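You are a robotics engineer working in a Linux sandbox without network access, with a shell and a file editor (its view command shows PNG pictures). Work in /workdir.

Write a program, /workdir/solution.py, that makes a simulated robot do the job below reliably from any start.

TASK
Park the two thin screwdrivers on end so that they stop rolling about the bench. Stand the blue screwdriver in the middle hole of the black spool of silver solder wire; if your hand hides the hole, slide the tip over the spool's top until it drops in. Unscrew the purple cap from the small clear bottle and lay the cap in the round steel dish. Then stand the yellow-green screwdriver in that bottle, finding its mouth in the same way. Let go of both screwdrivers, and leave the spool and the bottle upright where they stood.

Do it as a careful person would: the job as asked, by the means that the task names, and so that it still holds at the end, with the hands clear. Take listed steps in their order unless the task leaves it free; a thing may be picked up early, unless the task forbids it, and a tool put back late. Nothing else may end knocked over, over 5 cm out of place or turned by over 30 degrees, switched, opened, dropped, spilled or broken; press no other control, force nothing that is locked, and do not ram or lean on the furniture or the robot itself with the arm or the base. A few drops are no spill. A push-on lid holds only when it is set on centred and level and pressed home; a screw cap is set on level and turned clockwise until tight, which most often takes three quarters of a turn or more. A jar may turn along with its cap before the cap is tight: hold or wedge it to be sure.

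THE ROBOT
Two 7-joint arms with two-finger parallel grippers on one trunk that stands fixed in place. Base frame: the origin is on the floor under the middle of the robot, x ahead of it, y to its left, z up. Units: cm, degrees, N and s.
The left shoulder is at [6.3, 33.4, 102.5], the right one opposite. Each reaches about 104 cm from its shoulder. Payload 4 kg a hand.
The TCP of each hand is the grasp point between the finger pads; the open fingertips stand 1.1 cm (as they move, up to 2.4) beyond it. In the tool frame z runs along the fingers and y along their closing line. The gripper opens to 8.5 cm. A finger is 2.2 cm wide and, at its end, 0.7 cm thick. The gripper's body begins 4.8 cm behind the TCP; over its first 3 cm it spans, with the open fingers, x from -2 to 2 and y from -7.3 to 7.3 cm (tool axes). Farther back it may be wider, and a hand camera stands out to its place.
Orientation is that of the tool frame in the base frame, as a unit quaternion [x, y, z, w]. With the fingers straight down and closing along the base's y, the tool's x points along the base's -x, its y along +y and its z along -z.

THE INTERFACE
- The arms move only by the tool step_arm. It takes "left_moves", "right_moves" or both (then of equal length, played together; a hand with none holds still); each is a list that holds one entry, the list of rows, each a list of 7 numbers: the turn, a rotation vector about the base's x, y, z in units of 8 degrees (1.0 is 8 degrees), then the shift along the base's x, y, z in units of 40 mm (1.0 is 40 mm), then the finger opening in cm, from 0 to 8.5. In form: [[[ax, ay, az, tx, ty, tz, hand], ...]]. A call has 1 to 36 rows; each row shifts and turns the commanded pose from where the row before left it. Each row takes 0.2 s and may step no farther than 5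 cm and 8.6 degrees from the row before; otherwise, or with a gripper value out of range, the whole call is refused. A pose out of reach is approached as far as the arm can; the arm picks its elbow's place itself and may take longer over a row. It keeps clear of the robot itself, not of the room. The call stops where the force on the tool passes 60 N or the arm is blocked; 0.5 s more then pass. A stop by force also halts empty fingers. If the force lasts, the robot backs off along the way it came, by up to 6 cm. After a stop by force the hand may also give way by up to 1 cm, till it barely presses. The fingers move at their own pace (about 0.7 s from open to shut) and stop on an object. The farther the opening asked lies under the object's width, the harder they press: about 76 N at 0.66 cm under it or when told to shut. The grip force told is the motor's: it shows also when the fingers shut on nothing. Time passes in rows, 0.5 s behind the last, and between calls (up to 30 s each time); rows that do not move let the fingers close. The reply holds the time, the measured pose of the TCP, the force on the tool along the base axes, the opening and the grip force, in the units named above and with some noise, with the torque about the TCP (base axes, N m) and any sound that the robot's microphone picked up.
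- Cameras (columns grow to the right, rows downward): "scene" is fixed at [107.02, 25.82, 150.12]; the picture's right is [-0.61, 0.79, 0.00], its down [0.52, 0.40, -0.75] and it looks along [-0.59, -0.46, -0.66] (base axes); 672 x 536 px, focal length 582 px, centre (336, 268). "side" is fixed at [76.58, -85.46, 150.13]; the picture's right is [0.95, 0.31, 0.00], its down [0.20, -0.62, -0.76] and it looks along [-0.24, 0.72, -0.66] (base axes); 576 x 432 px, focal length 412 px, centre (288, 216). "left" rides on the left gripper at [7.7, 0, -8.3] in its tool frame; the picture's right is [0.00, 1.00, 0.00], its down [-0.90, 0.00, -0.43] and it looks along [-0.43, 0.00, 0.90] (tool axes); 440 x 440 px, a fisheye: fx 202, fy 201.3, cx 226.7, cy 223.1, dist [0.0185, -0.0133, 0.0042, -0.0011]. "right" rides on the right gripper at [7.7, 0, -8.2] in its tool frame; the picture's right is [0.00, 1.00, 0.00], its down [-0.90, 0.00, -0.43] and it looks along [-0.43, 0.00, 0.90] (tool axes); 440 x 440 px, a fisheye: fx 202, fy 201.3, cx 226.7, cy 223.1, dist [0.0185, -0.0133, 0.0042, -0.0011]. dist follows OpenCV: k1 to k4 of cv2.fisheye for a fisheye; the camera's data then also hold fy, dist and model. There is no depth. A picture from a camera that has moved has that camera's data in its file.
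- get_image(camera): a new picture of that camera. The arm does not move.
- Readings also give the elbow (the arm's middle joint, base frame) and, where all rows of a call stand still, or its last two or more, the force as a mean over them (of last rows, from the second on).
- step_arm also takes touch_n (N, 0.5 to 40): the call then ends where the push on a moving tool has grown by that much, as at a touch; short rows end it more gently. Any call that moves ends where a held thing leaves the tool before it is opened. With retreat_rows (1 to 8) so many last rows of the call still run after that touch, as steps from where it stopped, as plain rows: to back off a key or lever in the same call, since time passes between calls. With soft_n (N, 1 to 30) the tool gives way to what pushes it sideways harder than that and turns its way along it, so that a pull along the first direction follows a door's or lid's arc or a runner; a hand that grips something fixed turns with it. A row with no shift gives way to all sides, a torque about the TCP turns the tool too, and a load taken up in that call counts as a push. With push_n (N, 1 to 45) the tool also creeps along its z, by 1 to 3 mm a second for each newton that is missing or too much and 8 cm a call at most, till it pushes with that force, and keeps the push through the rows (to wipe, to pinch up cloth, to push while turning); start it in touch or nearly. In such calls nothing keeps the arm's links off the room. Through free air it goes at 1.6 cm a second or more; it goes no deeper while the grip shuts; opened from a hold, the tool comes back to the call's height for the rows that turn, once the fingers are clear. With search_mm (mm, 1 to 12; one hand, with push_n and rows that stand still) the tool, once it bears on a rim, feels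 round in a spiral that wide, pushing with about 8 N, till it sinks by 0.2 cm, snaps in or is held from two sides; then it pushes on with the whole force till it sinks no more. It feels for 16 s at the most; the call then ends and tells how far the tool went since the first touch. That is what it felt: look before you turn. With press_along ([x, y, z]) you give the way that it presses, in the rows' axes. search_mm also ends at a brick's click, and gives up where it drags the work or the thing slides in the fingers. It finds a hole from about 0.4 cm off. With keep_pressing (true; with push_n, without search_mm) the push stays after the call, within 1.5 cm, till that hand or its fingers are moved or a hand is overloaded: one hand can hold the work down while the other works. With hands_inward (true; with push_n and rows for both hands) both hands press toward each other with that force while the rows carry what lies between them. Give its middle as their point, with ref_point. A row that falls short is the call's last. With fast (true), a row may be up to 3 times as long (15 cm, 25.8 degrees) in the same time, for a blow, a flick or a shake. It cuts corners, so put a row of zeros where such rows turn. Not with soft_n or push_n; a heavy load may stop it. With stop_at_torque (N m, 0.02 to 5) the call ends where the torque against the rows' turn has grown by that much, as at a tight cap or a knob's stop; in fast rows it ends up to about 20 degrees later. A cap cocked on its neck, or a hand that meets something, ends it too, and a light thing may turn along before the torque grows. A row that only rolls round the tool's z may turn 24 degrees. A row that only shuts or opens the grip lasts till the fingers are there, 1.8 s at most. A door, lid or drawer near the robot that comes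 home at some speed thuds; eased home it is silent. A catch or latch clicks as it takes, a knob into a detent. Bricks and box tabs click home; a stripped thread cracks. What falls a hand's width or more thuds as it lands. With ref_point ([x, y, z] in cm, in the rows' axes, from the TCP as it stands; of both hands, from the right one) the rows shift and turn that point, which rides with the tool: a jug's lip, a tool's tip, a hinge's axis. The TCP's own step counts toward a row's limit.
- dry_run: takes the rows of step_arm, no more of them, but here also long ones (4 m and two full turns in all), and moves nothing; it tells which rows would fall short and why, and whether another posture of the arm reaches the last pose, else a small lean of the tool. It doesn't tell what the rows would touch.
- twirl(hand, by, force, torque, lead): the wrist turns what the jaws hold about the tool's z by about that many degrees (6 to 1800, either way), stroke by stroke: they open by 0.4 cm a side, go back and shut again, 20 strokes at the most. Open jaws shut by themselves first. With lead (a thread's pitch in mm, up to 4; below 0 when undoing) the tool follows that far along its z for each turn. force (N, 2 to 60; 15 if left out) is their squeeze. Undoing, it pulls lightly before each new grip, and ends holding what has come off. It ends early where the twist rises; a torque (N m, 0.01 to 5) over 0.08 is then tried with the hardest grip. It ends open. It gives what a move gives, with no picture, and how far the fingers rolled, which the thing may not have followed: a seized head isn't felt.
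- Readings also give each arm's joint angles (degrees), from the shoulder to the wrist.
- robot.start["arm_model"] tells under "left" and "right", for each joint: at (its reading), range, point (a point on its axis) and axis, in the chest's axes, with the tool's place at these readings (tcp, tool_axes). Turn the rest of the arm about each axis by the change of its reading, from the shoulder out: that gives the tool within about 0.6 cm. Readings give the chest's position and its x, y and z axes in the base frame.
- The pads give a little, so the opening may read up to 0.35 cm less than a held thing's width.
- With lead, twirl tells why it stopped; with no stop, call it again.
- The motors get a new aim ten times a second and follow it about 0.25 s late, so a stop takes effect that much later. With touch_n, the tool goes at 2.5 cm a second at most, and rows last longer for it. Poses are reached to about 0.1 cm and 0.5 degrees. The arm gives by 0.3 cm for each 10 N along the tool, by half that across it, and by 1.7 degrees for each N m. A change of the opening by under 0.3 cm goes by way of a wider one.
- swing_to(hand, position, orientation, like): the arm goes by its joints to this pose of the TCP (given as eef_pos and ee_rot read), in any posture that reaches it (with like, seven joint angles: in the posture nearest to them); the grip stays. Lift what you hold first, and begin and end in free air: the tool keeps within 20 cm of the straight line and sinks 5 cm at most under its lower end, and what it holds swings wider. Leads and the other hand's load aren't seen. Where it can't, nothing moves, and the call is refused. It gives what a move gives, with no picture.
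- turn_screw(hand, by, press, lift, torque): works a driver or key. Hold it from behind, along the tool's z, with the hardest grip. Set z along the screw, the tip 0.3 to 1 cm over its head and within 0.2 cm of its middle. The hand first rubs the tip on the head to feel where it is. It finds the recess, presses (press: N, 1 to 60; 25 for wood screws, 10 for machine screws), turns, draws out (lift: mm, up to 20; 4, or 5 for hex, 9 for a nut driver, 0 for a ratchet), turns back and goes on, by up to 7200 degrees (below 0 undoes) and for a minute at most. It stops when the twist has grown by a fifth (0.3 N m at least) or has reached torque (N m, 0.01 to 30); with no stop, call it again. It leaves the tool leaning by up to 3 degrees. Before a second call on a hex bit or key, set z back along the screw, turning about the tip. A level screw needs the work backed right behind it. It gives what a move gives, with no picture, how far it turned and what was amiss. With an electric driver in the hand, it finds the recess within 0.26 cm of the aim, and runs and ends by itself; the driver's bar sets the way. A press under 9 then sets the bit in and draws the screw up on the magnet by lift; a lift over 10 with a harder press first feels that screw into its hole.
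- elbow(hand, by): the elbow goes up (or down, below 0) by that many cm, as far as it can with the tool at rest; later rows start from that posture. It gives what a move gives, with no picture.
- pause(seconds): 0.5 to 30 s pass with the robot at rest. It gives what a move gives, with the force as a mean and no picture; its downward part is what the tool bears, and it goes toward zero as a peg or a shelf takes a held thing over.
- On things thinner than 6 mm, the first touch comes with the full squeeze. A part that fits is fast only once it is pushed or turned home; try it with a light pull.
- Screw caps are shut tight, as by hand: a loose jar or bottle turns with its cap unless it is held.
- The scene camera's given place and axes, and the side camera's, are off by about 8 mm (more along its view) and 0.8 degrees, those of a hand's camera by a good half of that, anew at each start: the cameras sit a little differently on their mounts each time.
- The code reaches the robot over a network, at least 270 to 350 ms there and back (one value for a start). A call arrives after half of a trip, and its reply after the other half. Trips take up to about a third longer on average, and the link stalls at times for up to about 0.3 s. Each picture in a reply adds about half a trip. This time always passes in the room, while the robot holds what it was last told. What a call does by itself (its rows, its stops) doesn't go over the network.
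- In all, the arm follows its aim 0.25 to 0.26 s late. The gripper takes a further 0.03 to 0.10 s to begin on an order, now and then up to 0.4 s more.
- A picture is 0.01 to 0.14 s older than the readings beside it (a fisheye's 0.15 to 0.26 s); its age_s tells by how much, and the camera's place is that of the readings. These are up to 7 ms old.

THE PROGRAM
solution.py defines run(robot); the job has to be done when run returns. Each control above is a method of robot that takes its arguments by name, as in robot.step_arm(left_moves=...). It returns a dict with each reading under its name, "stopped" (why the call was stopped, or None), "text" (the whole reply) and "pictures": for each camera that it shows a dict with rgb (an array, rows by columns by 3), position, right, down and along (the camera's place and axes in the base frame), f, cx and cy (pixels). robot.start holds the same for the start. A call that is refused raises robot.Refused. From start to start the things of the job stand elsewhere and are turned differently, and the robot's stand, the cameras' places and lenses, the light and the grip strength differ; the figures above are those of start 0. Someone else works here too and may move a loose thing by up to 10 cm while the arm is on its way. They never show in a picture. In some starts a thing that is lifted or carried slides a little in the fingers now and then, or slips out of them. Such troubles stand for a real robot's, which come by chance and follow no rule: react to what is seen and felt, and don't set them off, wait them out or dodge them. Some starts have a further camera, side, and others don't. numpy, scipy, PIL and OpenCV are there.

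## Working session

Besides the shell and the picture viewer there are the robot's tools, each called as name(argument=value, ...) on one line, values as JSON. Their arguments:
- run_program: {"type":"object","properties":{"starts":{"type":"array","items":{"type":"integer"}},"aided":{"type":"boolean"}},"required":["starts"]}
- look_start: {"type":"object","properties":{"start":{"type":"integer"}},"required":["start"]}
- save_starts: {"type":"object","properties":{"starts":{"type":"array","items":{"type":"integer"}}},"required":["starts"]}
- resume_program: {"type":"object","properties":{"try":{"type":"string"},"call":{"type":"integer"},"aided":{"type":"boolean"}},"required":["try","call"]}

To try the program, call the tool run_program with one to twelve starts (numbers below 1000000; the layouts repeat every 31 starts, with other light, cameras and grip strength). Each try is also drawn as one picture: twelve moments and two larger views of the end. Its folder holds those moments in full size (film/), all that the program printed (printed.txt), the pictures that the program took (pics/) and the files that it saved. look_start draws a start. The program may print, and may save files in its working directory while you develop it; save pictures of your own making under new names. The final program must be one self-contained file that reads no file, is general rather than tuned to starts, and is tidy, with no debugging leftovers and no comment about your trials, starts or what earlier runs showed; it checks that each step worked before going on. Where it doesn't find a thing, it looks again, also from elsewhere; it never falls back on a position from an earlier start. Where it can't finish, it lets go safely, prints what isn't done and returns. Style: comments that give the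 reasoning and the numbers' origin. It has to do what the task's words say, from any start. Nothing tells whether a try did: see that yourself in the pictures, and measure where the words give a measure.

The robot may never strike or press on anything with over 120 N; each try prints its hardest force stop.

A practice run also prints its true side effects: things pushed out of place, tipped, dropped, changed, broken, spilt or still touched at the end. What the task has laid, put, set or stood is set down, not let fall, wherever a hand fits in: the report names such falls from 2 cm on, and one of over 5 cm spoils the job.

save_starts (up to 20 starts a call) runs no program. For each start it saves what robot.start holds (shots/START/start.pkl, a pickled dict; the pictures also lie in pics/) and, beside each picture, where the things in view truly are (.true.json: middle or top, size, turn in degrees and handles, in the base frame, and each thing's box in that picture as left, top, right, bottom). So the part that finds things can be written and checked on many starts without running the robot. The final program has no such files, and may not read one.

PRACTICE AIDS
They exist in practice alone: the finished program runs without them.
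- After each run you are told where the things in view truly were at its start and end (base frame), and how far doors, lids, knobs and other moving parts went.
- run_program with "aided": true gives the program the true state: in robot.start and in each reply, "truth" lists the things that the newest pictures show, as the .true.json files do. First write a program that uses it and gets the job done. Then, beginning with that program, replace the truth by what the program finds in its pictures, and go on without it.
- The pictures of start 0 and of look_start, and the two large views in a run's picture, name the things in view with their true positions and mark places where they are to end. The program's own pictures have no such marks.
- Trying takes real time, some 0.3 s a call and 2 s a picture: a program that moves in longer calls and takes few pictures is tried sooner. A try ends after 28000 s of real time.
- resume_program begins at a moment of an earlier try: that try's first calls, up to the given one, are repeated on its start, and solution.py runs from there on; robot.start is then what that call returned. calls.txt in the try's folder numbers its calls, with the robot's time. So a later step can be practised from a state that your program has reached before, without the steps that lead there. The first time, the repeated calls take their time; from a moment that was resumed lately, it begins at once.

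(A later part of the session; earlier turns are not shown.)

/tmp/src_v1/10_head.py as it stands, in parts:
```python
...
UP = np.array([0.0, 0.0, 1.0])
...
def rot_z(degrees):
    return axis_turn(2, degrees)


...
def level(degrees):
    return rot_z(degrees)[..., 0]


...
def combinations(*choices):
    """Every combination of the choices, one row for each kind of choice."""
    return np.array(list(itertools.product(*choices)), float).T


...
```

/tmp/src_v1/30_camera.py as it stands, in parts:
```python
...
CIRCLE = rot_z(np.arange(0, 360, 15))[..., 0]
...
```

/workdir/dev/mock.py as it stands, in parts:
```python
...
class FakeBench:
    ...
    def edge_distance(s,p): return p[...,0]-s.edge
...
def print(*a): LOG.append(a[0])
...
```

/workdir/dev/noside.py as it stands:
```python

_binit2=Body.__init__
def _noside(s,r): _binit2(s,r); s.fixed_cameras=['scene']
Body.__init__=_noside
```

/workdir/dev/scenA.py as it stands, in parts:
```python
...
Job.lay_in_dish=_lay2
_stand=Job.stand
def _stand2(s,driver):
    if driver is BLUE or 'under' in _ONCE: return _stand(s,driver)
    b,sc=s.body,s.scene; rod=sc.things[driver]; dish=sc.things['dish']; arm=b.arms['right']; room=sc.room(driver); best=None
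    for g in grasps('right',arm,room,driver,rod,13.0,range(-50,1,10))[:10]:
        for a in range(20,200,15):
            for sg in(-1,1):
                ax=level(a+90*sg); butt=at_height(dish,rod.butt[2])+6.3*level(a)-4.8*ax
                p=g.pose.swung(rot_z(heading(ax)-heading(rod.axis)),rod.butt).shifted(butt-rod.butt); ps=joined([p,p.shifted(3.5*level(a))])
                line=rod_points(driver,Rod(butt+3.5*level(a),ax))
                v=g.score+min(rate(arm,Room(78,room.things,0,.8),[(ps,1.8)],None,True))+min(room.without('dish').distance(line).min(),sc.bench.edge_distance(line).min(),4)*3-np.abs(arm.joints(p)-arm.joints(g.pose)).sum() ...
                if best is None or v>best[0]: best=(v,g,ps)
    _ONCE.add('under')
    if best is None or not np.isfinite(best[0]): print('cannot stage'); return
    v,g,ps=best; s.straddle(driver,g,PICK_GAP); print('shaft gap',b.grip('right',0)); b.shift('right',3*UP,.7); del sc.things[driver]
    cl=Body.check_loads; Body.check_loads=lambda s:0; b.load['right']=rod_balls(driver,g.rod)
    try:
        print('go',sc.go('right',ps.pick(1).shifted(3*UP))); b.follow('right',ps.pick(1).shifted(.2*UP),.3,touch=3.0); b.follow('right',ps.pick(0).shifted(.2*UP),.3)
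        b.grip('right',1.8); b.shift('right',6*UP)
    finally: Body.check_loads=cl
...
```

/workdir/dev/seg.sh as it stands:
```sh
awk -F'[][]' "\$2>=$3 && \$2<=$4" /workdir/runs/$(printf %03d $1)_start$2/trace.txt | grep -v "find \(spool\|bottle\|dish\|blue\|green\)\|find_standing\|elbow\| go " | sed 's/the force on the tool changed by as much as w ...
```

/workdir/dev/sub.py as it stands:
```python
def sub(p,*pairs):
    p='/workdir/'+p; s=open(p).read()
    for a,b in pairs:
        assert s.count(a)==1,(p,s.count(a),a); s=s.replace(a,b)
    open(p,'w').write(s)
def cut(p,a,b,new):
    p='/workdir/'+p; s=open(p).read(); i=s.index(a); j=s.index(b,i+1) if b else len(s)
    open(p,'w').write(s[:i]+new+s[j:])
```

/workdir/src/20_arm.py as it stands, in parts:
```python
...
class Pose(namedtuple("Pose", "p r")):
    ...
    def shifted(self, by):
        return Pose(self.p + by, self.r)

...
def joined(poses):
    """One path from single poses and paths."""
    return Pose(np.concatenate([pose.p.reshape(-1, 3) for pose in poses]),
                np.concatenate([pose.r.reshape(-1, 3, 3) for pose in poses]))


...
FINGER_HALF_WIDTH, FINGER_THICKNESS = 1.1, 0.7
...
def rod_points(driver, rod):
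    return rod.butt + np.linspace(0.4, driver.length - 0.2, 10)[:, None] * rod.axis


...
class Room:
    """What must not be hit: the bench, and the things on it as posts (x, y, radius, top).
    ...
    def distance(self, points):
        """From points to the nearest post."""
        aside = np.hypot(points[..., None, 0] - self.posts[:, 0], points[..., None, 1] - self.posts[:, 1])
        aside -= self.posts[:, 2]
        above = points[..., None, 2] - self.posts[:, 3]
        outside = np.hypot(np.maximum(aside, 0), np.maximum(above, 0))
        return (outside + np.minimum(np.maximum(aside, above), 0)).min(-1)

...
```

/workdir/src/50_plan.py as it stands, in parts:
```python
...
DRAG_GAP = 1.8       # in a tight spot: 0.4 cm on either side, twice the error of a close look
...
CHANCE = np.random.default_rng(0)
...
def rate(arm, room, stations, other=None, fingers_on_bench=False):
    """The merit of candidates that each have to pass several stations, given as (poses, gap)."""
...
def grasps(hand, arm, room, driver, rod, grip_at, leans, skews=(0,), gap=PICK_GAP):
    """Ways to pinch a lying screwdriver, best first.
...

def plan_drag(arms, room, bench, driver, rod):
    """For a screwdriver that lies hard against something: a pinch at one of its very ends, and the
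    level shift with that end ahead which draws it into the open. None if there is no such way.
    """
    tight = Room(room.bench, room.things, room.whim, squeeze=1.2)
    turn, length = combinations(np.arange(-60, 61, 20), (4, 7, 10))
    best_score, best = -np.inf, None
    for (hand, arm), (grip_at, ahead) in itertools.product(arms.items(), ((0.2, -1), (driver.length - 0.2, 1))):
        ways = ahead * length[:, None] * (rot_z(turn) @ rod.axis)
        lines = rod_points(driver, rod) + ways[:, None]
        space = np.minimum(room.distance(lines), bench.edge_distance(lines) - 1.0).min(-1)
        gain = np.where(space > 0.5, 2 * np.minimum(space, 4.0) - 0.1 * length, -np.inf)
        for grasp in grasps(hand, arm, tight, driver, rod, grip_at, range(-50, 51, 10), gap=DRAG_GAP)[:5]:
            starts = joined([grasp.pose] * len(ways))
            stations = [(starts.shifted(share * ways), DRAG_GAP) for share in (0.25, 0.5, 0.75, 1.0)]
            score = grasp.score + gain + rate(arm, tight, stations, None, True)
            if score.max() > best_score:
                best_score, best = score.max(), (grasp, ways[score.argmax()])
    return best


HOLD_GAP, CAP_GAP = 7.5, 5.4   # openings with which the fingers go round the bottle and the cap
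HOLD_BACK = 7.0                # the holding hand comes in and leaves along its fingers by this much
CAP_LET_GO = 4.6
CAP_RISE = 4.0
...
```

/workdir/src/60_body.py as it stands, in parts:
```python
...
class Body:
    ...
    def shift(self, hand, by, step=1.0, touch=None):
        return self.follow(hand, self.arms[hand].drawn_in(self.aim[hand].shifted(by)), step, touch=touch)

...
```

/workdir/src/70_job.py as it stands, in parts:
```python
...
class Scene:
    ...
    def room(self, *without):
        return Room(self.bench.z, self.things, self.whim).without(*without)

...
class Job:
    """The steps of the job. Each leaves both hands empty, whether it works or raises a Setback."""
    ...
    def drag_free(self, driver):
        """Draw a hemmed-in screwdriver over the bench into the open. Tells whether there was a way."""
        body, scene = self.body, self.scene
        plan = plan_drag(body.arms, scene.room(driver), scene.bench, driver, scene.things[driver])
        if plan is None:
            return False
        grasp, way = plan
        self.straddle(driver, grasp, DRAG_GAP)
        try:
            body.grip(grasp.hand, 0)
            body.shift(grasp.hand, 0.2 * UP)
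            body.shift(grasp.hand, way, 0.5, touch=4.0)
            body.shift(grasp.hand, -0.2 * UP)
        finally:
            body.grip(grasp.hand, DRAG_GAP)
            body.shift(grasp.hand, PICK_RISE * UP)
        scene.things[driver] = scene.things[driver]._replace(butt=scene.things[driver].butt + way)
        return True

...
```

View /tmp/c.png

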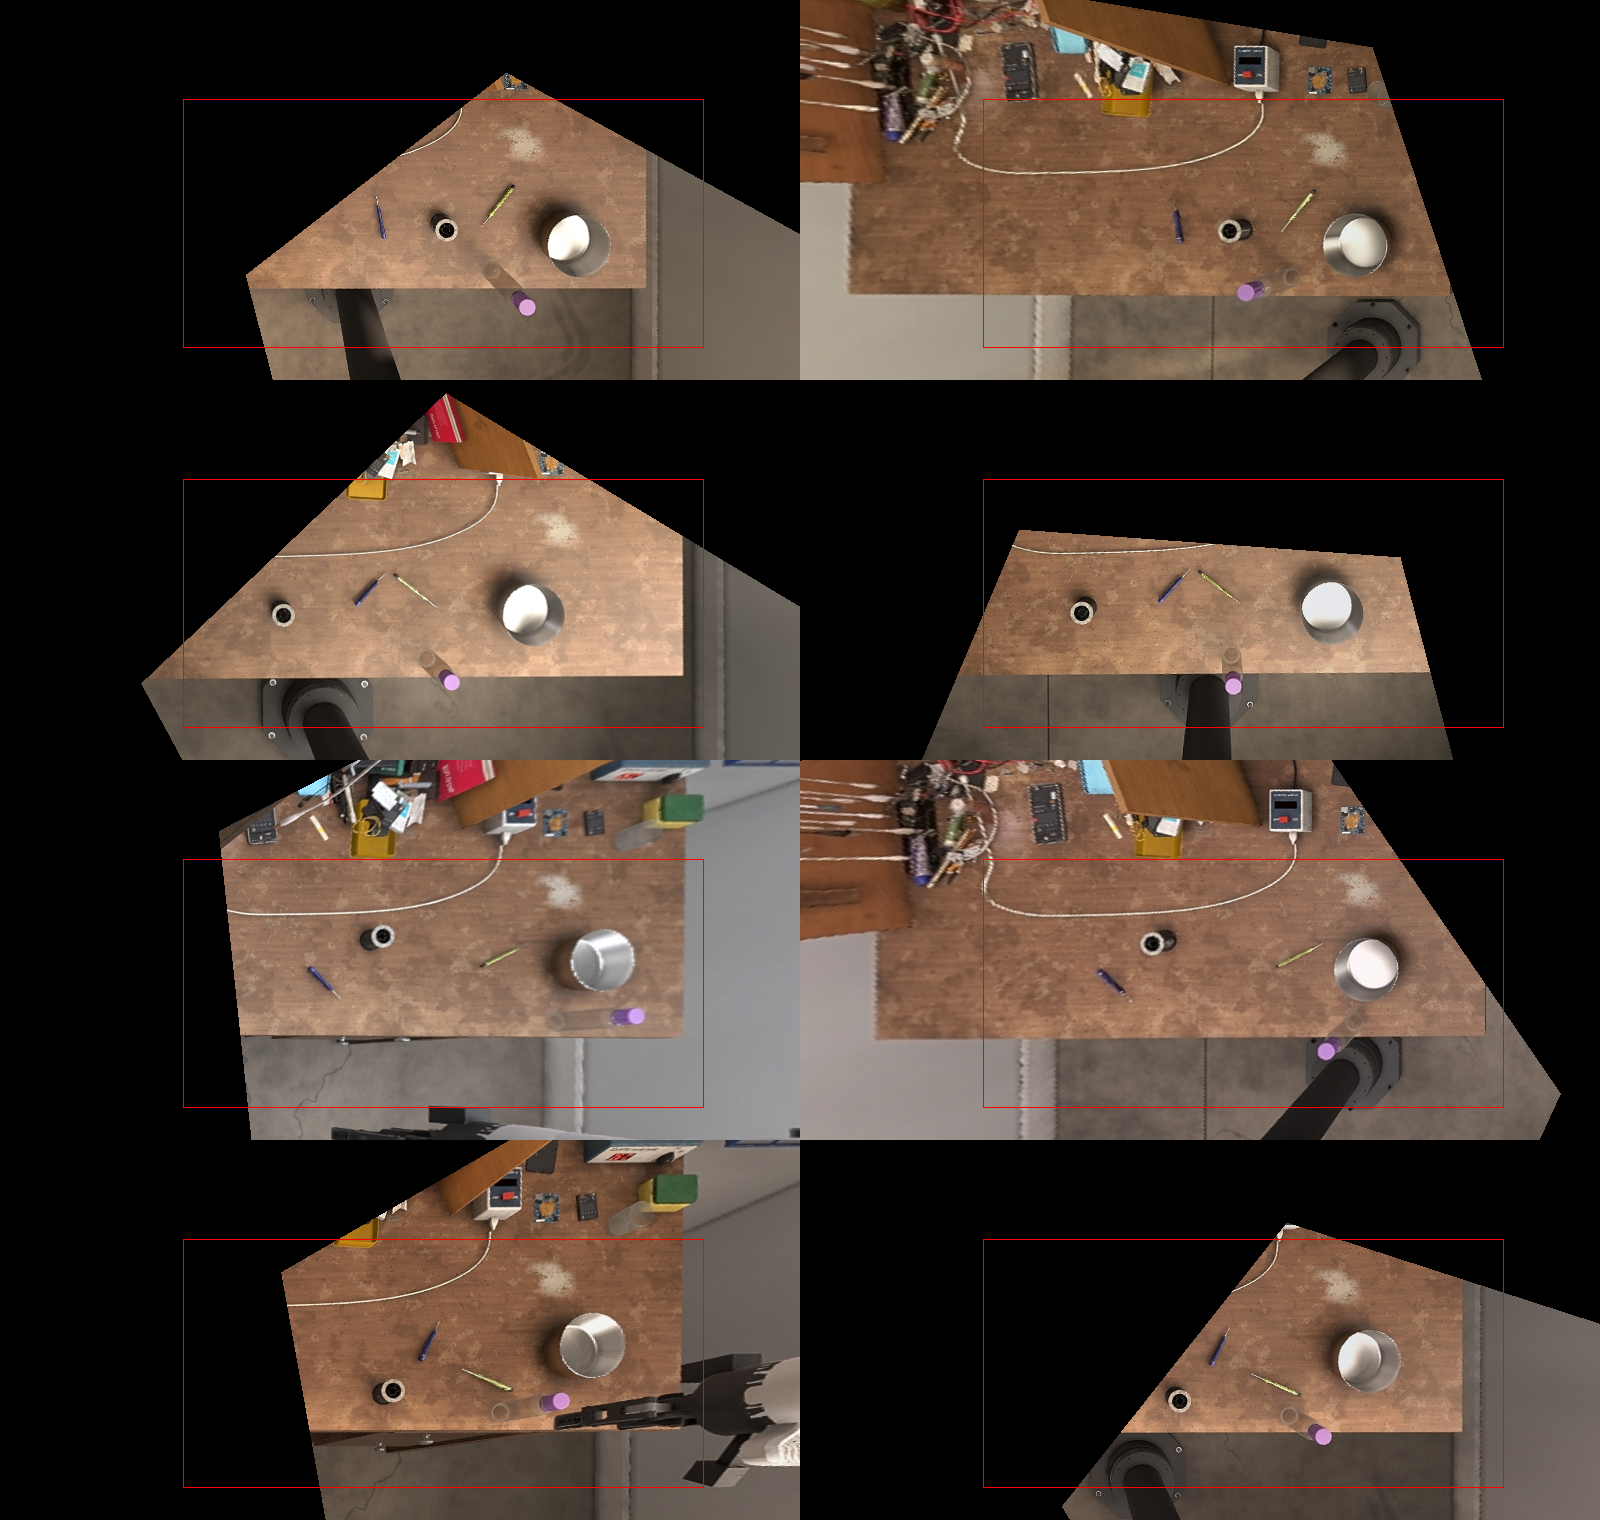

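```bash
cd /workdir && python3 - <<'P'
exec(open('/workdir/dev/sub.py').read())
cut('src/50_plan.py','def plan_drag(','HOLD_GAP, CAP_GAP = 7.5','''def plan_drag(arms, room, bench, driver, rod):
    """A pinch at one of a screwdriver's ends, and the shift that draws it into the open by that end; or None.

    The pads should lie wholly on it, as the blade is too thin to be held; where room is short they jut out.
    """
    tight = Room(room.bench, room.things, room.whim, squeeze=1.2)
    turn, length = combinations(np.arange(-60, 61, 20), (4, 7, 10))
    best_score, best = -np.inf, None
    for (hand, arm), ahead, inset in itertools.product(arms.items(), (-1, 1), (0.2, FINGER_HALF_WIDTH + 0.3)):
        ways = ahead * length[:, None] * (rot_z(turn) @ rod.axis)
        lines = rod_points(driver, rod) + ways[:, None]
        space = np.minimum(room.distance(lines), bench.edge_distance(lines) - 1.0).min(-1)
        gain = np.where(space > 0.5, 2 * np.minimum(space, 4.0) - 0.1 * length + 4 * inset, -np.inf)
        grip_at = inset if ahead < 0 else driver.length - inset
        for grasp in grasps(hand, arm, tight, driver, rod, grip_at, range(-50, 51, 10), gap=DRAG_GAP)[:5]:
            starts = joined([grasp.pose] * len(ways))
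            stations = [(starts.shifted(share * ways), DRAG_GAP) for share in (0.25, 0.5, 0.75, 1.0)]
            score = grasp.score + gain + rate(arm, tight, stations, None, True)
            if score.max() > best_score:
                best_score, best = score.max(), (grasp, ways[score.argmax()])
    return best


''')
sub('src/70_job.py',('''            body.shift(grasp.hand, 0.2 * UP)
            body.shift(grasp.hand, way, 0.5, touch=4.0)
            body.shift(grasp.hand, -0.2 * UP)
''','''            body.shift(grasp.hand, way + 0.1 * UP, 0.5, touch=4.0)
'''))
P
grep -n "Job.stand\|_stand2" dev/scenA.py | head -2
python3 - <<'P'
s=open('/workdir/dev/scenA.py').read()
b=s[s.index('_stand=Job.stand'):].replace("rod,13.0,range(-50,1,10))[:10]","rod,12.0,range(-50,1,10))[:10]").replace("6.3*level(a)-4.8*ax","6.6*level(a)-4.8*ax")
open('/workdir/dev/scenB.py','w').write('''
# dev: staged -- beliefs shifted as if things had been moved; the green one put under the dish's rim
_ONCE=set()
def _once(k): return not (k in _ONCE or _ONCE.add(k))
def _falsify(sc,name):
    old=sc.things[name]; r={'spool':2.7,'bottle':2.4,'dish':7.4}[name]; P=old+7*CIRCLE
    v=np.minimum(np.minimum(sc.room(name).distance(P),sc.bench.edge_distance(P))-r,3)+CHANCE.random(len(P))-9*(P[:,0]>80)
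    sc.things[name]=P[v.argmax()]; print('falsified',name,P[v.argmax()]-old)
_ins=Job.insert
def _ins2(s,driver,*a):
    if _once(driver.holder): _falsify(s.scene,driver.holder)
    return _ins(s,driver,*a)
Job.insert=_ins2
_unc=Job.uncap
def _unc2(s):
    if _once('u'): _falsify(s.scene,'bottle')
    return _unc(s)
Job.uncap=_unc2
_lay=Job.lay_in_dish
def _lay2(s,*a):
    if _once('d'): _falsify(s.scene,'dish')
    return _lay(s,*a)
Job.lay_in_dish=_lay2
'''+b)
P
sh dev/build.sh dev/noside.py dev/scenB.py
```

```text
20:_stand=Job.stand
21:def _stand2(s,driver):
```

run_program(starts=[78,79,80,81,93,94], aided=true)

```text
start 78: the program ran to its end; ended at 945 s after 627 calls; force stops 0; side effects: none; picture: runs/020_start78/film.png
truly, at the start (base frame, cm): blue screwdriver middle [66.6, 8.5, 78.5], turned 58.0 degrees; solder spool middle [60.1, 18.1, 79.4], turned -144.0 degrees; small clear bottle middle [59.8, -22.5, 83.6], turned 48.0 degrees; steel parts dish middle [63.9, -39.7, 80.1], turned -89.0 degrees; green screwdriver middle [80.7, -12.2, 78.4], turned -24.0 degrees; lid middle [59.8, -22.5, 88.6], turned 48.0 degrees
truly, at the end (base frame, cm): blue screwdriver middle [60.3, 19.5, 83.1], turned -51.0 degrees; solder spool middle [60.1, 18.0, 79.4], turned -144.0 degrees; small clear bottle middle [59.8, -22.5, 83.6], turned 48.0 degrees; steel parts dish middle [63.9, -39.7, 80.1], turned -89.0 degrees; green screwdriver middle [59.6, -22.9, 85.1], turned 106.0 degrees; lid middle [64.0, -39.5, 79.3], turned 106.0 degrees; charging cable middle [93.6, 25.6, 78.2]
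truly, parts that move: charger switch turns from -9 (shut) to 9 (open) degrees: -9 at the start, -9 to -9 on the way, -9 at the end; top bench drawer unit drawer slides from 0 (shut) to 273 (open) mm: 0 at the start, 0 to 0 on the way, 0 at the end
falsified spool [ 6.76 -1.81  0.  ]
falsified bottle [ 6.06 -3.5   0.  ]
Setback: the bottle has moved.
falsified dish [ 6.76 -1.81  0.  ]
Setback: there is no way into the dish.
shaft gap 0.2
go True
falsified bottle [7. 0. 0.]
Setback: the right hand has lost what it held.
Done: both screwdrivers stand and the cap lies in the dish.
calls 627 pics 181 cpu 56

start 79: the program ran to its end; ended at 634 s after 392 calls; force stops 0; side effects: none; picture: runs/020_start79/film.png
truly, at the start (base frame, cm): blue screwdriver middle [79.0, -20.9, 78.5], turned 46.0 degrees; solder spool middle [67.9, 9.8, 79.4], turned 5.0 degrees; small clear bottle middle [60.7, -4.9, 83.6], turned -131.0 degrees; steel parts dish middle [79.4, -44.0, 80.1], turned 18.0 degrees; green screwdriver middle [68.1, -15.8, 78.4], turned 159.0 degrees; lid middle [60.7, -4.9, 88.6], turned -131.0 degrees
truly, at the end (base frame, cm): blue screwdriver middle [67.9, 11.3, 83.1], turned 25.0 degrees; solder spool middle [67.9, 9.8, 79.4], turned 5.0 degrees; small clear bottle middle [60.7, -4.9, 83.6], turned -131.0 degrees; steel parts dish middle [79.4, -44.0, 80.1], turned 18.0 degrees; green screwdriver middle [60.3, -4.7, 85.1], turned -129.0 degrees; lid middle [79.5, -44.2, 79.3], turned 172.0 degrees
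truly, parts that move: charger switch turns from -9 (shut) to 9 (open) degrees: -9 at the start, -9 to -9 on the way, -9 at the end; heater knob turns from 0 (shut) to 120 (open) degrees: 0 at the start, 0 to 0 on the way, 0 at the end
falsified spool [-6.06  3.5   0.  ]
falsified bottle [ 1.81 -6.76  0.  ]
Setback: the bottle has moved.
falsified dish [0. 7. 0.]
Setback: the right hand has lost what it held.
shaft gap 0.2
go True
falsified bottle [ 6.06 -3.5   0.  ]
Done: both screwdrivers stand and the cap lies in the dish.
calls 392 pics 107 cpu 32

start 80: the program ran to its end; ended at 2075 s after 1411 calls; force stops 0; side effects: rinse bottle tipped; rinse bottle was pushed out of place; picture: runs/020_start80/film.png
truly, at the start (base frame, cm): blue screwdriver middle [64.8, -22.6, 78.5], turned 75.0 degrees; solder spool middle [67.7, 28.3, 79.4], turned 61.0 degrees; small clear bottle middle [59.1, -9.8, 83.6], turned -122.0 degrees; steel parts dish middle [65.2, -43.9, 80.1], turned 160.0 degrees; green screwdriver middle [57.3, 9.8, 78.4], turned 167.0 degrees; lid middle [59.1, -9.8, 88.6], turned -122.0 degrees
truly, at the end (base frame, cm): blue screwdriver middle [67.2, 29.7, 83.1], turned -49.0 degrees; solder spool middle [67.7, 28.3, 79.4], turned 61.0 degrees; small clear bottle middle [54.9, -3.3, 80.4], turned -153.0 degrees; steel parts dish middle [65.2, -43.9, 80.1], turned 160.0 degrees; green screwdriver middle [56.7, -14.7, 78.4], turned 92.0 degrees; lid middle [64.9, -43.9, 79.3], turned 74.0 degrees; usb plug middle [84.6, 61.5, 110.0], turned 108.0 degrees; charging cable middle [88.6, 25.6, 78.2]; earbud middle [86.7, 60.3, 112.1], turned 130.0 degrees; thick usb cable middle [84.9, 60.9, 121.7]
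truly, parts that move: charger switch turns from -9 (shut) to 9 (open) degrees: -9 at the start, -9 to -9 on the way, -9 at the end; top bench drawer unit drawer slides from 0 (shut) to 273 (open) mm: 0 at the start, 0 to 0 on the way, 0 at the end
falsified spool [-6.06  3.5   0.  ]
Setback: the right hand has lost what it held.
falsified bottle [4.95 4.95 0.  ]
Setback: the bottle has moved.
Setback: the blue screwdriver has moved.
Setback: the blue screwdriver has moved.
falsified dish [0. 7. 0.]
shaft gap 0.0
go True
Setback: the yellow-green screwdriver has moved.
falsified bottle [1.81 6.76 0.  ]
Setback: the right hand has lost what it held.
Setback: the bottle is nowhere to be seen.
Setback: the bottle is nowhere to be seen.
Setback: the bottle is nowhere to be seen.
Setback: the bottle is nowhere to be seen.
Setback: the bottle is nowhere to be seen.
Setback: the bottle is nowhere to be seen.
Setback: the bottle is nowhere to be seen.
Setback: the bottle is nowhere to be seen.
Setback: the bottle is nowhere to be seen.
Setback: the bottle is nowhere to be seen.
Setback: the bottle is nowhere to be seen.
Setback: the bottle is nowhere to be seen.
Not done: stand the yellow-green screwdriver in the bottle.
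calls 1411 pics 416 cpu 74

start 81: the program ran to its end; ended at 756 s after 495 calls; force stops 0; side effects: none; picture: runs/020_start81/film.png
truly, at the start (base frame, cm): blue screwdriver middle [72.0, 33.4, 78.5], turned 130.0 degrees; solder spool middle [69.1, 13.2, 79.4], turned 65.0 degrees; small clear bottle middle [79.3, -19.6, 83.6], turned 71.0 degrees; steel parts dish middle [73.9, -35.3, 80.1], turned 91.0 degrees; green screwdriver middle [84.5, 1.0, 78.4], turned -75.0 degrees
truly, at the end (base frame, cm): blue screwdriver middle [70.1, 11.3, 83.3], turned -152.0 degrees; solder spool middle [69.1, 13.1, 79.4], turned 65.0 degrees; small clear bottle middle [79.4, -19.7, 83.6], turned 73.0 degrees; steel parts dish middle [73.9, -35.3, 80.1], turned 91.0 degrees; green screwdriver middle [79.2, -19.9, 85.1], turned -20.0 degrees; lid middle [74.3, -35.2, 79.3], turned 12.0 degrees
truly, parts that move: charger switch turns from -9 (shut) to 9 (open) degrees: -9 at the start, -9 to -9 on the way, -9 at the end
falsified spool [-1.81  6.76  0.  ]
falsified bottle [-1.81  6.76  0.  ]
Setback: the bottle has moved.
falsified dish [ 1.81 -6.76  0.  ]
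shaft gap 0.19
go True
falsified bottle [-4.95  4.95  0.  ]
Done: both screwdrivers stand and the cap lies in the dish.
calls 495 pics 134 cpu 38

start 93: the program ran to its end; ended at 712 s after 456 calls; force stops 0; side effects: none; picture: runs/020_start93/film.png
truly, at the start (base frame, cm): blue screwdriver middle [69.8, 5.7, 78.5], turned 100.0 degrees; solder spool middle [67.5, -9.9, 79.4], turned -40.0 degrees; small clear bottle middle [55.7, -22.7, 83.6], turned -36.0 degrees; steel parts dish middle [64.4, -40.9, 80.1], turned 57.0 degrees; green screwdriver middle [72.2, -24.1, 78.4], turned -128.0 degrees; lid middle [55.7, -22.7, 88.6], turned -36.0 degrees
truly, at the end (base frame, cm): blue screwdriver middle [68.7, -10.9, 83.1], turned -147.0 degrees; solder spool middle [67.5, -9.9, 79.4], turned -40.0 degrees; small clear bottle middle [55.7, -22.8, 83.6], turned -36.0 degrees; steel parts dish middle [64.3, -41.0, 80.1], turned 57.0 degrees; green screwdriver middle [55.3, -22.5, 85.1], turned -141.0 degrees; lid middle [64.4, -41.0, 79.3], turned -51.0 degrees; charging cable middle [88.6, 30.6, 78.2]
truly, parts that move: charger switch turns from -9 (shut) to 9 (open) degrees: -9 at the start, -9 to -9 on the way, -9 at the end
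falsified spool [6.76 1.81 0.  ]
falsified bottle [4.95 4.95 0.  ]
Setback: the bottle has moved.
falsified dish [6.06 3.5  0.  ]
shaft gap 0.17
go True
falsified bottle [3.5  6.06 0.  ]
Done: both screwdrivers stand and the cap lies in the dish.
calls 456 pics 122 cpu 36

start 94: the program ran to its end; ended at 664 s after 440 calls; force stops 0; side effects: none; picture: runs/020_start94/film.png
truly, at the start (base frame, cm): blue screwdriver middle [67.4, -21.1, 78.5], turned 8.0 degrees; solder spool middle [82.2, -10.6, 79.4], turned 6.0 degrees; small clear bottle middle [81.6, -25.1, 83.6], turned 0.0 degrees; steel parts dish middle [82.5, -46.9, 80.1], turned -42.0 degrees; green screwdriver middle [71.6, -7.9, 78.4], turned 148.0 degrees
truly, at the end (base frame, cm): blue screwdriver middle [81.8, -9.2, 83.2], turned -15.0 degrees; solder spool middle [82.2, -10.6, 79.4], turned 6.0 degrees; small clear bottle middle [81.7, -25.1, 83.6], turned 4.0 degrees; steel parts dish middle [82.5, -46.9, 80.1], turned -42.0 degrees; green screwdriver middle [81.5, -24.9, 85.1], turned -89.0 degrees; lid middle [82.6, -47.0, 79.3], turned -90.0 degrees
truly, parts that move: charger switch turns from -9 (shut) to 9 (open) degrees: -9 at the start, -9 to -9 on the way, -9 at the end; heater knob turns from 0 (shut) to 120 (open) degrees: 0 at the start, 0 to 0 on the way, 0 at the end
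Setback: the blue screwdriver is not where it was.
falsified spool [-6.06 -3.5   0.  ]
falsified bottle [-3.5  -6.06  0.  ]
Setback: the bottle has moved.
falsified dish [-3.5   6.06  0.  ]
shaft gap 0.02
Setback: the right hand did not get to its pose.
falsified bottle [-3.5   6.06  0.  ]
Done: both screwdrivers stand and the cap lies in the dish.
calls 440 pics 122 cpu 34
```

```bash
cd /workdir && for s in 78 79 80 81 93 94; do echo "== $s"; grep ">> \|TRUTH\|PRINT\|plan_drag" runs/020_start$s/trace.txt | grep -v ">> survey\|>> measure\|Next\|>> insert\|>> let_go\|get_ready\|>> lower\|nowhere\|close_look\|>> unc\|TRUTH.*bottle.* 83.[6-9]. [-0-9.]* [01]$\|TRUTH blue.* 83\.\|shaft gap\|go True" | cut -c1-130 | sed 's/screwdriver //; s/small clear //; s/  */ /g; s/PRINT //; s/TRUTH//' | tr '\n' ';'; echo; done
```

```text
== 78
[52] >> pick ;[74] falsified spool [ 6.76 -1.81 0. ];[74] >> take_stance ;[85] >> take_stance ;[94]  blue [60.1, 19.7, 88.6] -> [60.1, 18.7, 84.2] -49.0 80;[126] falsified bottle [ 6.06 -3.5 0. ];[126] >> reach_for_bottle ;[139] Setback: the bottle has moved.;[155] >> reach_for_bottle ;[180] >> unscrew ;[220] falsified dish [ 6.76 -1.81 0. ];[220] >> lay_in_dish ;[257] Setback: there is no way into the dish.;[257] >> lay_down ;[262]  lid [71.2, -41.4, 83.1] -> [76.8, -42.3, 79.0] 122.0 180;[282] >> fetch_cap ;[300] >> lay_in_dish ;[309] >> set_cap_down ;[311]  lid [64.1, -39.6, 80.0] -> [64.0, -39.5, 79.4] 106.0 180;[359]  green [72.9, -34.0, 81.1] -> [72.9, -33.9, 78.5] -160.0 1;[360]  green [72.9, -33.9, 78.5] -> [69.7, -35.1, 78.6] -159.0 0;[394] >> drag_free ;[394] plan_drag ((3.07 right P[ 67.65 -30.31 80.61]z[ 0.07 -0.16 -0.98] ([-11.64 0. 4.32] [ 0.98 0. -0.17])) [5.92 8.;[419]  green [69.7, -35.1, 78.4] -> [70.0, -35.0, 78.4] -157.0 2;[420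]  green [70.0, -35.0, 78.4] -> [75.9, -27.0, 78.5] -157.0 2;[440] >> pick ;[461] falsified bottle [7. 0. 0.];[461] >> upend ;[467] >> take_stance ;[469]  green [76.9, -27.3, 97.7] -> [66.1, -22.2, 85.0] -19.0 95;[471]  green [69.1, -28.3, 81.2] -> [68.6, -27.5, 78.4] 28.0 135;[472] Setback: the right hand has lost what it held.;[493] >> pick ;[516] >> lay_down ;[520]  green [68.9, -15.8, 81.3] -> [68.9, -15.5, 79.1] 28.0 135;[521]  green [68.9, -15.5, 79.1] -> [68.9, -15.7, 78.4] 28.0 135;[543] >> pick ;[565] >> upend ;[573] >> take_stance ;[586]  green [59.8, -22.5, 86.2] -> [59.8, -22.5, 85.2] 106.0 89;[592]  green [59.8, -22.5, 85.3] -> [59.6, -22.9, 85.1] 106.0 87;[627] Done: both screwdrivers stand and the cap lies in the dish.;
== 79
[52] >> pick ;[76] falsified spool [-6.06 3.5 0. ];[76] >> take_stance ;[86] >> take_stance ;[124] falsified bottle [ 1.81 -6.76 0. ];[124] >> reach_for_bottle ;[135] Setback: the bottle has moved.;[144] >> reach_for_bottle ;[170] >> unscrew ;[210] falsified dish [0. 7. 0.];[210] >> lay_in_dish ;[211]  lid [60.4, -4.7, 93.1] -> [72.4, -23.8, 80.0] -120.0 78;[212]  lid [72.4, -23.8, 80.0] -> [76.2, -27.8, 78.9] -172.0 180;[213] Setback: the right hand has lost what it held.;[230] >> fetch_cap ;[248] >> lay_in_dish ;[256] >> set_cap_down ;[258]  lid [79.5, -44.2, 79.9] -> [79.5, -44.2, 79.3] 173.0 180;[295]  green [68.0, -15.8, 81.4] -> [68.3, -19.9, 78.4] 162.0 0;[309] >> pick ;[333] falsified bottle [ 6.06 -3.5 0. ];[333] >> upend ;[337] >> take_stance ;[348] >> take_stance ;[359]  green [60.5, -4.9, 86.2] -> [60.6, -5.1, 85.3] -129.0 92;[365]  green [60.6, -5.0, 85.3] -> [60.3, -4.7, 85.1] -129.0 95;[392] Done: both screwdrivers stand and the cap lies in the dish.;
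== 80
[52] >> pick ;[72] falsified spool [-6.06 3.5 0. ];[72] >> take_stance ;[75]  blue [64.8, -22.7, 81.4] -> [62.7, -20.5, 78.5] 75.0 45;[75] Setback: the right hand has lost what it held.;[85] >> pick ;[111] >> take_stance ;[129]  blue [66.8, 29.8, 88.5] -> [67.3, 29.0, 84.1] -45.0 87;[158] falsified bottle [4.95 4.95 0. ];[158] >> reach_for_bottle ;[170] Setback: the bottle has moved.;[178] >> reach_for_bottle ;[195] Setback: the blue has moved.;[204] >> reach_for_bottle ;[221] Setback: the blue has moved.;[230] >> reach_for_bottle ;[256] >> unscrew ;[310] falsified dish [0. 7. 0.];[310] >> lay_in_dish ;[326] >> set_cap_down ;[328]  lid [64.9, -43.9, 80.1] -> [64.9, -44.0, 79.4] 73.0 0;[389] >> pick ;[400]  green [57.3, 9.8, 78.4] -> [58.7, 3.0, 78.4] 167.0 0;[405] Setback: the yellow-green has moved.;[413] >> pick ;[434] falsified bottle [1.81 6.76 0. ];[434] >> upend ;[440] >> take_stance ;[441]  bottle [58.9, -9.8, 83.6] -> [58.7, -9.5, 83.7] -125.0 2;[441] Setback: the right hand has lost what it held.;[442]  bottle [58.7, -9.5, 83.7] -> [54.9, -3.3, 80.4] -153.0 90;[442]  green [60.9, -13.2, 84.6] -> [56.7, -14.7, 78.4] 92.0 45;[1411] Not done: stand the yellow-green in the bottle.;
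== 81
[53] >> pick ;[79] falsified spool [-1.81 6.76 0. ];[79] >> take_stance ;[95] >> take_stance ;[104]  blue [70.1, 11.7, 88.5] -> [69.8, 12.4, 84.1] -159.0 79;[129] falsified bottle [-1.81 6.76 0. ];[129] >> reach_for_bottle ;[141] Setback: the bottle has moved.;[149] >> reach_for_bottle ;[176] >> unscrew ;[220] falsified dish [ 1.81 -6.76 0. ];[220] >> lay_in_dish ;[238] >> set_cap_down ;[240]  lid [74.3, -35.2, 80.1] -> [74.3, -35.2, 79.4] 11.0 0;[284]  green [76.1, -25.0, 81.3] -> [76.2, -24.9, 78.5] -115.0 0;[285]  green [76.2, -24.9, 78.5] -> [74.7, -28.0, 78.5] -115.0 0;[298] >> drag_free ;[298] plan_drag ((3.99 right P[ 69.6 -25.66 80.62]z[ 0.16 -0.07 -0.98] ([-11.64 -0. 4.32] [ 0.98 -0. -0.17])) [-0.37 ;[321]  green [74.7, -28.0, 78.4] -> [74.8, -27.7, 78.4] -113.0 1;[322]  green [74.8, -27.7, 78.4] -> [74.4, -23.7, 78.4] -113.0 1;[336] >> pick ;[357] >> lay_down ;[362]  green [70.8, -15.5, 81.3] -> [70.8, -15.5, 79.0] -174.0 1;[363]  green [70.8, -15.5, 79.0] -> [70.8, -15.5, 78.4] -174.0 1;[380] >> pick ;[403] >> lay_down ;[406]  green [70.9, -15.6, 81.4] -> [71.0, -15.6, 79.1] -174.0 1;[407]  green [71.0, -15.6, 79.1] -> [71.0, -15.6, 78.4] -174.0 1;[420] >> pick ;[443] falsified bottle [-4.95 4.95 0. ];[443] >> upend ;[449] >> take_stance ;[460] >> take_stance ;[477]  green [79.4, -19.3, 85.8] -> [79.2, -19.9, 85.1] -20.0 96;[495] Done: both screwdrivers stand and the cap lies in the dish.;
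== 93
[51] >> pick ;[77] falsified spool [6.76 1.81 0. ];[77] >> take_stance ;[90] >> take_stance ;[100]  blue [68.9, -10.7, 88.6] -> [68.1, -10.4, 84.2] -159.0 80;[125] falsified bottle [4.95 4.95 0. ];[125] >> reach_for_bottle ;[137] Setback: the bottle has moved.;[146] >> reach_for_bottle ;[175] >> unscrew ;[214] falsified dish [6.06 3.5 0. ];[214] >> lay_in_dish ;[233] >> set_cap_down ;[235]  lid [64.6, -40.8, 80.1] -> [64.5, -40.8, 79.4] -51.0 0;[276]  green [71.5, -32.9, 81.4] -> [71.4, -32.9, 78.6] -145.0 4;[277]  green [71.4, -32.9, 78.6] -> [68.6, -34.9, 78.5] -145.0 4;[291] >> drag_free ;[291] plan_drag ((3.72 right P[ 65.49 -30.65 80.56]z[ 0.11 -0.14 -0.98] ([11.64 -0. 4.32] [-0.98 -0. -0.17])) [2.67 6.47 ;[314]  green [68.5, -35.0, 78.4] -> [71.3, -28.5, 78.5] -143.0 0;[327] >> pick ;[348] >> lay_down ;[351]  green [75.6, -24.7, 81.2] -> [75.7, -24.6, 79.1] 177.0 0;[352]  green [75.7, -24.6, 79.1] -> [75.7, -24.6, 78.4] 178.0 1;[365] >> pick ;[387] falsified bottle [3.5 6.06 0. ];[387] >> upend ;[391] >> take_stance ;[407] >> take_stance ;[429]  green [55.7, -23.0, 86.0] -> [55.7, -23.0, 85.1] -141.0 91;[436]  green [55.6, -23.0, 85.2] -> [55.3, -22.5, 85.1] -141.0 95;[456] Done: both screwdrivers stand and the cap lies in the dish.;
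== 94
[51] >> pick ;[61]  blue [67.4, -21.1, 78.5] -> [66.4, -22.9, 78.5] 5.0 1;[62]  blue [66.4, -22.9, 78.5] -> [64.2, -28.1, 78.5] 4.0 1;[66] Setback: the blue is not where it was.;[73] >> pick ;[94] falsified spool [-6.06 -3.5 0. ];[94] >> take_stance ;[106] >> take_stance ;[147] falsified bottle [-3.5 -6.06 0. ];[147] >> reach_for_bottle ;[161] Setback: the bottle has moved.;[178] >> reach_for_bottle ;[206] >> unscrew ;[233]  bottle [81.6, -25.1, 83.7] -> [81.7, -25.1, 84.0] 3.0 1;[281] falsified dish [-3.5 6.06 0. ];[281] >> lay_in_dish ;[299] >> set_cap_down ;[346] Setback: the right hand did not get to its pose.;[359] >> pick ;[380] falsified bottle [-3.5 6.06 0. ];[380] >> upend ;[385] >> take_stance ;[395] >> take_stance ;[407]  green [81.8, -25.2, 86.2] -> [81.9, -25.3, 85.3] -85.0 92;[413]  green [81.9, -25.3, 85.3] -> [81.5, -24.9, 85.1] -89.0 94;[440] Done: both screwdrivers stand and the cap lies in the dish.;
```

```bash
cd /workdir && echo "-- 78 dish"; awk -F'[][]' '$2>=220 && $2<=268' runs/020_start78/trace.txt | grep -v "elbow" | sed 's/the force on the tool changed by as much as was asked/TOUCH/; s/ q \[[^]]*\]//; s/step_ //' | cut -c1-150; echo "-- 80 blue"; grep "find blue" runs/020_start80/trace.txt | awk -F'[][]' '$2>=140 && $2<=260' | cut -c1-120; echo "-- 80 knock"; sh dev/seg.sh 20 80 434 442; echo "-- 78 loss";  sh dev/seg.sh 20 78 461 472; echo "-- 81 relay"; grep "plan_direct\|plan_relay" runs/020_start81/trace.txt | awk -F'[][]' '$2>=330' | cut -c1-150
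```

```text
-- 78 dish
[220]   l 7  t 346.1 [61.15, -14.99, 86.32] F [-0.8, -0.4, -1.0] g 7.52  
[220] PRINT falsified dish [ 6.76 -1.81  0.  ]
[220] >> lay_in_dish 
[221]   l 6  t 348.3 [60.24, 0.11, 93.21] F [-0.2, 0.6, 0.5] g 7.52  
[222]   l 5  t 350.2 [59.6, 14.49, 99.5] F [0.7, -0.1, 0.1] g 7.52  
[223]   l 6  t 352.2 [58.77, 30.08, 106.61] F [-0.4, -0.3, 0.3] g 7.49  
[224]   r 6  t 354.3 [65.79, -32.52, 92.8] F [0.5, -0.3, 0.3] g 3.52  
[226]   r 7  t 358.4 [71.04, -41.58, 87.62] F [0.5, 0.7, -0.2] g 3.52  
[227]    go True 0.0s
[231]   pics 62 (le ri sc) lay_in_dish
[231]    find dish near (0.42 [ 64.13 -39.62  77.98] False)
[232]   l 1  t 363.0 [58.78, 30.09, 106.62] F [0.1, -0.27, -0.05] g 8.51  
[233]   l 6  t 365.2 [62.58, 12.88, 103.65] F [-0.3, 0.6, -0.6] g 8.51  
[235]   l 6  t 368.5 [65.85, -4.05, 100.64] F [0.4, 0.6, -0.1] g 8.45  
[236]   l 6  t 370.7 [69.39, -21.34, 97.67] F [0.2, -1.0, 0.7] g 8.52  
[236]    watch True 0.1s
[237]   r 1  t 371.8 [70.99, -41.38, 87.24] F [0.0, -0.5, 0.7] g 3.52  
[238]    go True 0.0s
[242]   pics 65 (le ri sc) lay_in_dish
[242]    find dish near (0.40 [ 64.15 -39.6   77.98] False)
[243]   l 1  t 376.3 [69.39, -21.31, 97.69] F [0.21, -0.24, -0.07] g 8.52  
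[243]    watch True 0.1s
[244]   r 1  t 377.4 [70.99, -41.39, 87.25] F [-0.13, -0.18, -0.01] g 3.52  
[245]    go True 0.0s
[249]   pics 68 (le ri sc) lay_in_dish
[249]    find dish near (0.40 [ 64.15 -39.6   77.98] False)
[250]   l 1  t 381.8 [69.39, -21.31, 97.69] F [0.08, -0.13, 0.04] g 8.52  
[250]    watch True 0.1s
[251]   r 1  t 382.9 [70.99, -41.39, 87.25] F [-0.05, 0.24, 0.15] g 3.52  
[252]    go True 0.0s
[256]   pics 71 (le ri sc) lay_in_dish
[256]    find dish near (0.40 [ 64.15 -39.6   77.98] False)
[257]   l 1  t 387.4 [69.39, -21.31, 97.69] F [-0.07, -0.37, -0.32] g 8.52  
[257]    watch True 0.1s
[257] PRINT Setback: there is no way into the dish.
[257] >> lay_down 
[258]   r 23 2.5 t 389.9 [71.04, -41.4, 85.25] F [0.5, 0.0, 0.1] g 3.52  stopped in row 8 (right hand): TOUCH
[260]   r 1  t 392.3 [71.05, -41.42, 85.35] F [0.7, -1.0, -0.2] g 3.52  
[261]   r 1  t 393.5 [71.06, -41.42, 85.37] F [0.24, -0.01, -0.13] g 4.01  
[262]     TRUTH lid [71.2, -41.4, 83.1] -> [76.8, -42.3, 79.0] 122.0 180
[262]   r 1  t 394.8 [71.06, -41.42, 85.37] F [0.0, 0.18, -0.19] g 5.04  
[263]   r 6  t 396.8 [71.05, -41.41, 90.41] F [0.1, -0.5, -0.3] g 5.04  
[263] >> survey 
[264]   l 6  t 398.9 [66.0, -4.2, 100.57] F [-0.1, -1.0, 0.2] g 8.49  
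[265]   l 6  t 401.7 [62.3, 12.71, 103.56] F [0.7, 0.4, -0.5] g 8.52  
[267]   l 6  t 405.1 [58.94, 29.71, 106.35] F [0.5, -0.6, 0.9] g 8.51  
[267]    go True 0.0s
[268]   r 5  t 407.1 [66.81, -37.48, 95.95] F [-0.1, -0.4, 0.4] g 5.04  
-- 80 blue
[144]    find blue near (0.72 ([66.3  31.84 88.1 ] [ 0.15 -0.39 -0.91]) True)
[158]    find blue near (0.66 ([66.23 32.22 87.97] [ 0.16 -0.43 -0.89]) True)
[178]    find blue near (0.64 ([66.25 32.24 88.02] [ 0.16 -0.39 -0.91]) True)
[188]    find blue near (0.33 ([66.1  28.8  89.52] [ 0.13  0.03 -0.99]) True)
[195]    find blue near (0.50 ([66.17 26.34 88.88] [ 0.15  0.27 -0.95]) True)
[204]    find blue near (0.67 ([66.26 32.23 88.1 ] [ 0.14 -0.44 -0.89]) True)
[214]    find blue near (0.33 ([66.35 28.9  89.43] [ 0.08 -0.01 -1.  ]) True)
[221]    find blue near (0.51 ([66.09 26.32 88.86] [ 0.15  0.26 -0.95]) True)
[230]    find blue near (0.66 ([66.35 32.23 87.92] [ 0.13 -0.45 -0.89]) True)
[240]    find blue near (0.00 None False)
[246]    find blue near (0.00 None False)
[250]    find blue near (0.00 None False)
[254]    find blue near (0.00 None False)
-- 80 knock
[434]   r 5  t 661.3 [57.72, -2.22, 83.4] F [-0.2, -1.9, 0.5] g 0.8  
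[434] PRINT falsified bottle [1.81 6.76 0.  ]
[434] >> insert 
[434] >> upend 
[435]   r 9  t 664.0 [57.74, -2.53, 101.32] F [0.2, -0.3, -0.5] g 0.8  
[436]   r 8  t 666.6 [43.29, -3.43, 99.38] F [-0.5, 0.1, -0.2] g 0.8  
[437]   r 9  t 669.2 [38.35, -1.0, 101.66] F [1.5, 0.4, 0.1] g 0.8  
[438]   r 8  t 671.6 [45.68, -1.64, 104.0] F [-0.3, 0.1, 0.2] g 0.8  
[439]   r 9  t 674.4 [59.24, -10.13, 103.6] F [-0.7, 0.6, 0.4] g 0.8  
[440]   r 9  t 677.0 [64.86, -16.14, 92.81] F [0.0, -0.4, -0.1] g 0.8  
[440] >> take_stance 
[441]     TRUTH small clear bottle [58.9, -9.8, 83.6] -> [58.7, -9.5, 83.7] -125.0 2
[441]   r 6  t 679.1 [63.91, -15.1, 102.8] F [-0.7, -0.1, -0.1] g 0.01  heard: thud
[441] PRINT Setback: the right hand has lost what it held.
[441] >> survey 
[442]     TRUTH small clear bottle [58.7, -9.5, 83.7] -> [54.9, -3.3, 80.4] -153.0 90
[442]     TRUTH green screwdriver [60.9, -13.2, 84.6] -> [56.7, -14.7, 78.4] 92.0 45
[442]   r 5  t 680.1 [63.94, -15.12, 102.84] F [0.2, 0.0, 0.2] g 0.01  stopped in row 1 (right hand): the held thing left the tool; the commanded pose is now the measured one
-- 78 loss
[461]   r 5  t 684.8 [77.89, -31.84, 83.49] F [0.9, 0.7, 0.1] g 0.8  
[461] PRINT falsified bottle [7. 0. 0.]
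[461] >> insert 
[461] >> upend 
[462]   r 10  t 687.8 [72.67, -31.63, 95.81] F [0.2, -0.4, 0.7] g 0.8  
[463]   r 8  t 690.2 [68.3, -29.83, 94.81] F [-0.1, 0.9, -1.0] g 0.8  
[464]   r 9  t 692.9 [70.37, -28.73, 96.32] F [0.2, -0.3, -0.4] g 0.8  
[465]   r 8  t 695.4 [76.81, -30.21, 97.34] F [-0.9, -0.3, -0.3] g 0.8  
[466]   r 9  t 698.0 [77.3, -29.84, 93.04] F [1.0, -0.6, 0.2] g 0.8  
[467] >> take_stance 
[468]   r 6  t 702.3 [76.18, -29.32, 103.01] F [0.2, 0.0, -0.3] g 0.8  
[469]     TRUTH green screwdriver [76.9, -27.3, 97.7] -> [66.1, -22.2, 85.0] -19.0 95
[469]   r 6  t 704.3 [65.91, -24.72, 103.75] F [-0.1, 0.5, 0.2] g 0.87  
[471]     TRUTH green screwdriver [69.1, -28.3, 81.2] -> [68.6, -27.5, 78.4] 28.0 135
[471]   l 6  t 705.9 [58.25, 24.16, 98.22] F [0.2, -1.0, -0.8] g 8.51  stopped in row 1 (right hand): the held thing left the tool; the commanded pose is now the measured one
[472] PRINT Setback: the right hand has lost what it held.
[472] >> survey 
-- 81 relay
[332]    plan_direct None 0.0s
[336]    plan_direct (7.23 right P[ 71.38 -21.77  80.61]z[-0.07  0.64 -0.77] ([-2.    0.    1.22] [0.77 0.   0.64])) 0.1s
[336]    plan_relay ((1.14 right P[ 72.78 -23.01  80.62]z[ 0.16 -0.07 -0.98] ([ 8.29 -0.    3.73] [-0.98 -0.   -0.17])) P[ 70.48 -13.75  80.62]z[ 0.02
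[376]    plan_direct (6.48 right P[ 71.59 -21.68  80.61]z[-0.07  0.64 -0.77] ([-2.   -0.    1.22] [ 0.77 -0.    0.64])) 0.1s
[380]    plan_direct (7.27 right P[ 71.55 -21.36  80.69]z[-0.06  0.5  -0.87] ([ 2.08 -0.    1.46] [-0.87 -0.    0.5 ])) 0.1s
[380]    plan_relay ((4.50 right P[ 70.66 -13.66  80.62]z[ 0.02 -0.17 -0.98] ([8.29 0.   3.73] [-0.98 -0.   -0.17])) P[ 70.66 -13.66  80.62]z[ 0.02 -0
[420]    plan_direct (7.82 right P[ 71.72 -21.77  80.61]z[-0.07  0.64 -0.77] ([-2.    0.    1.22] [0.77 0.   0.64])) 0.1s
```

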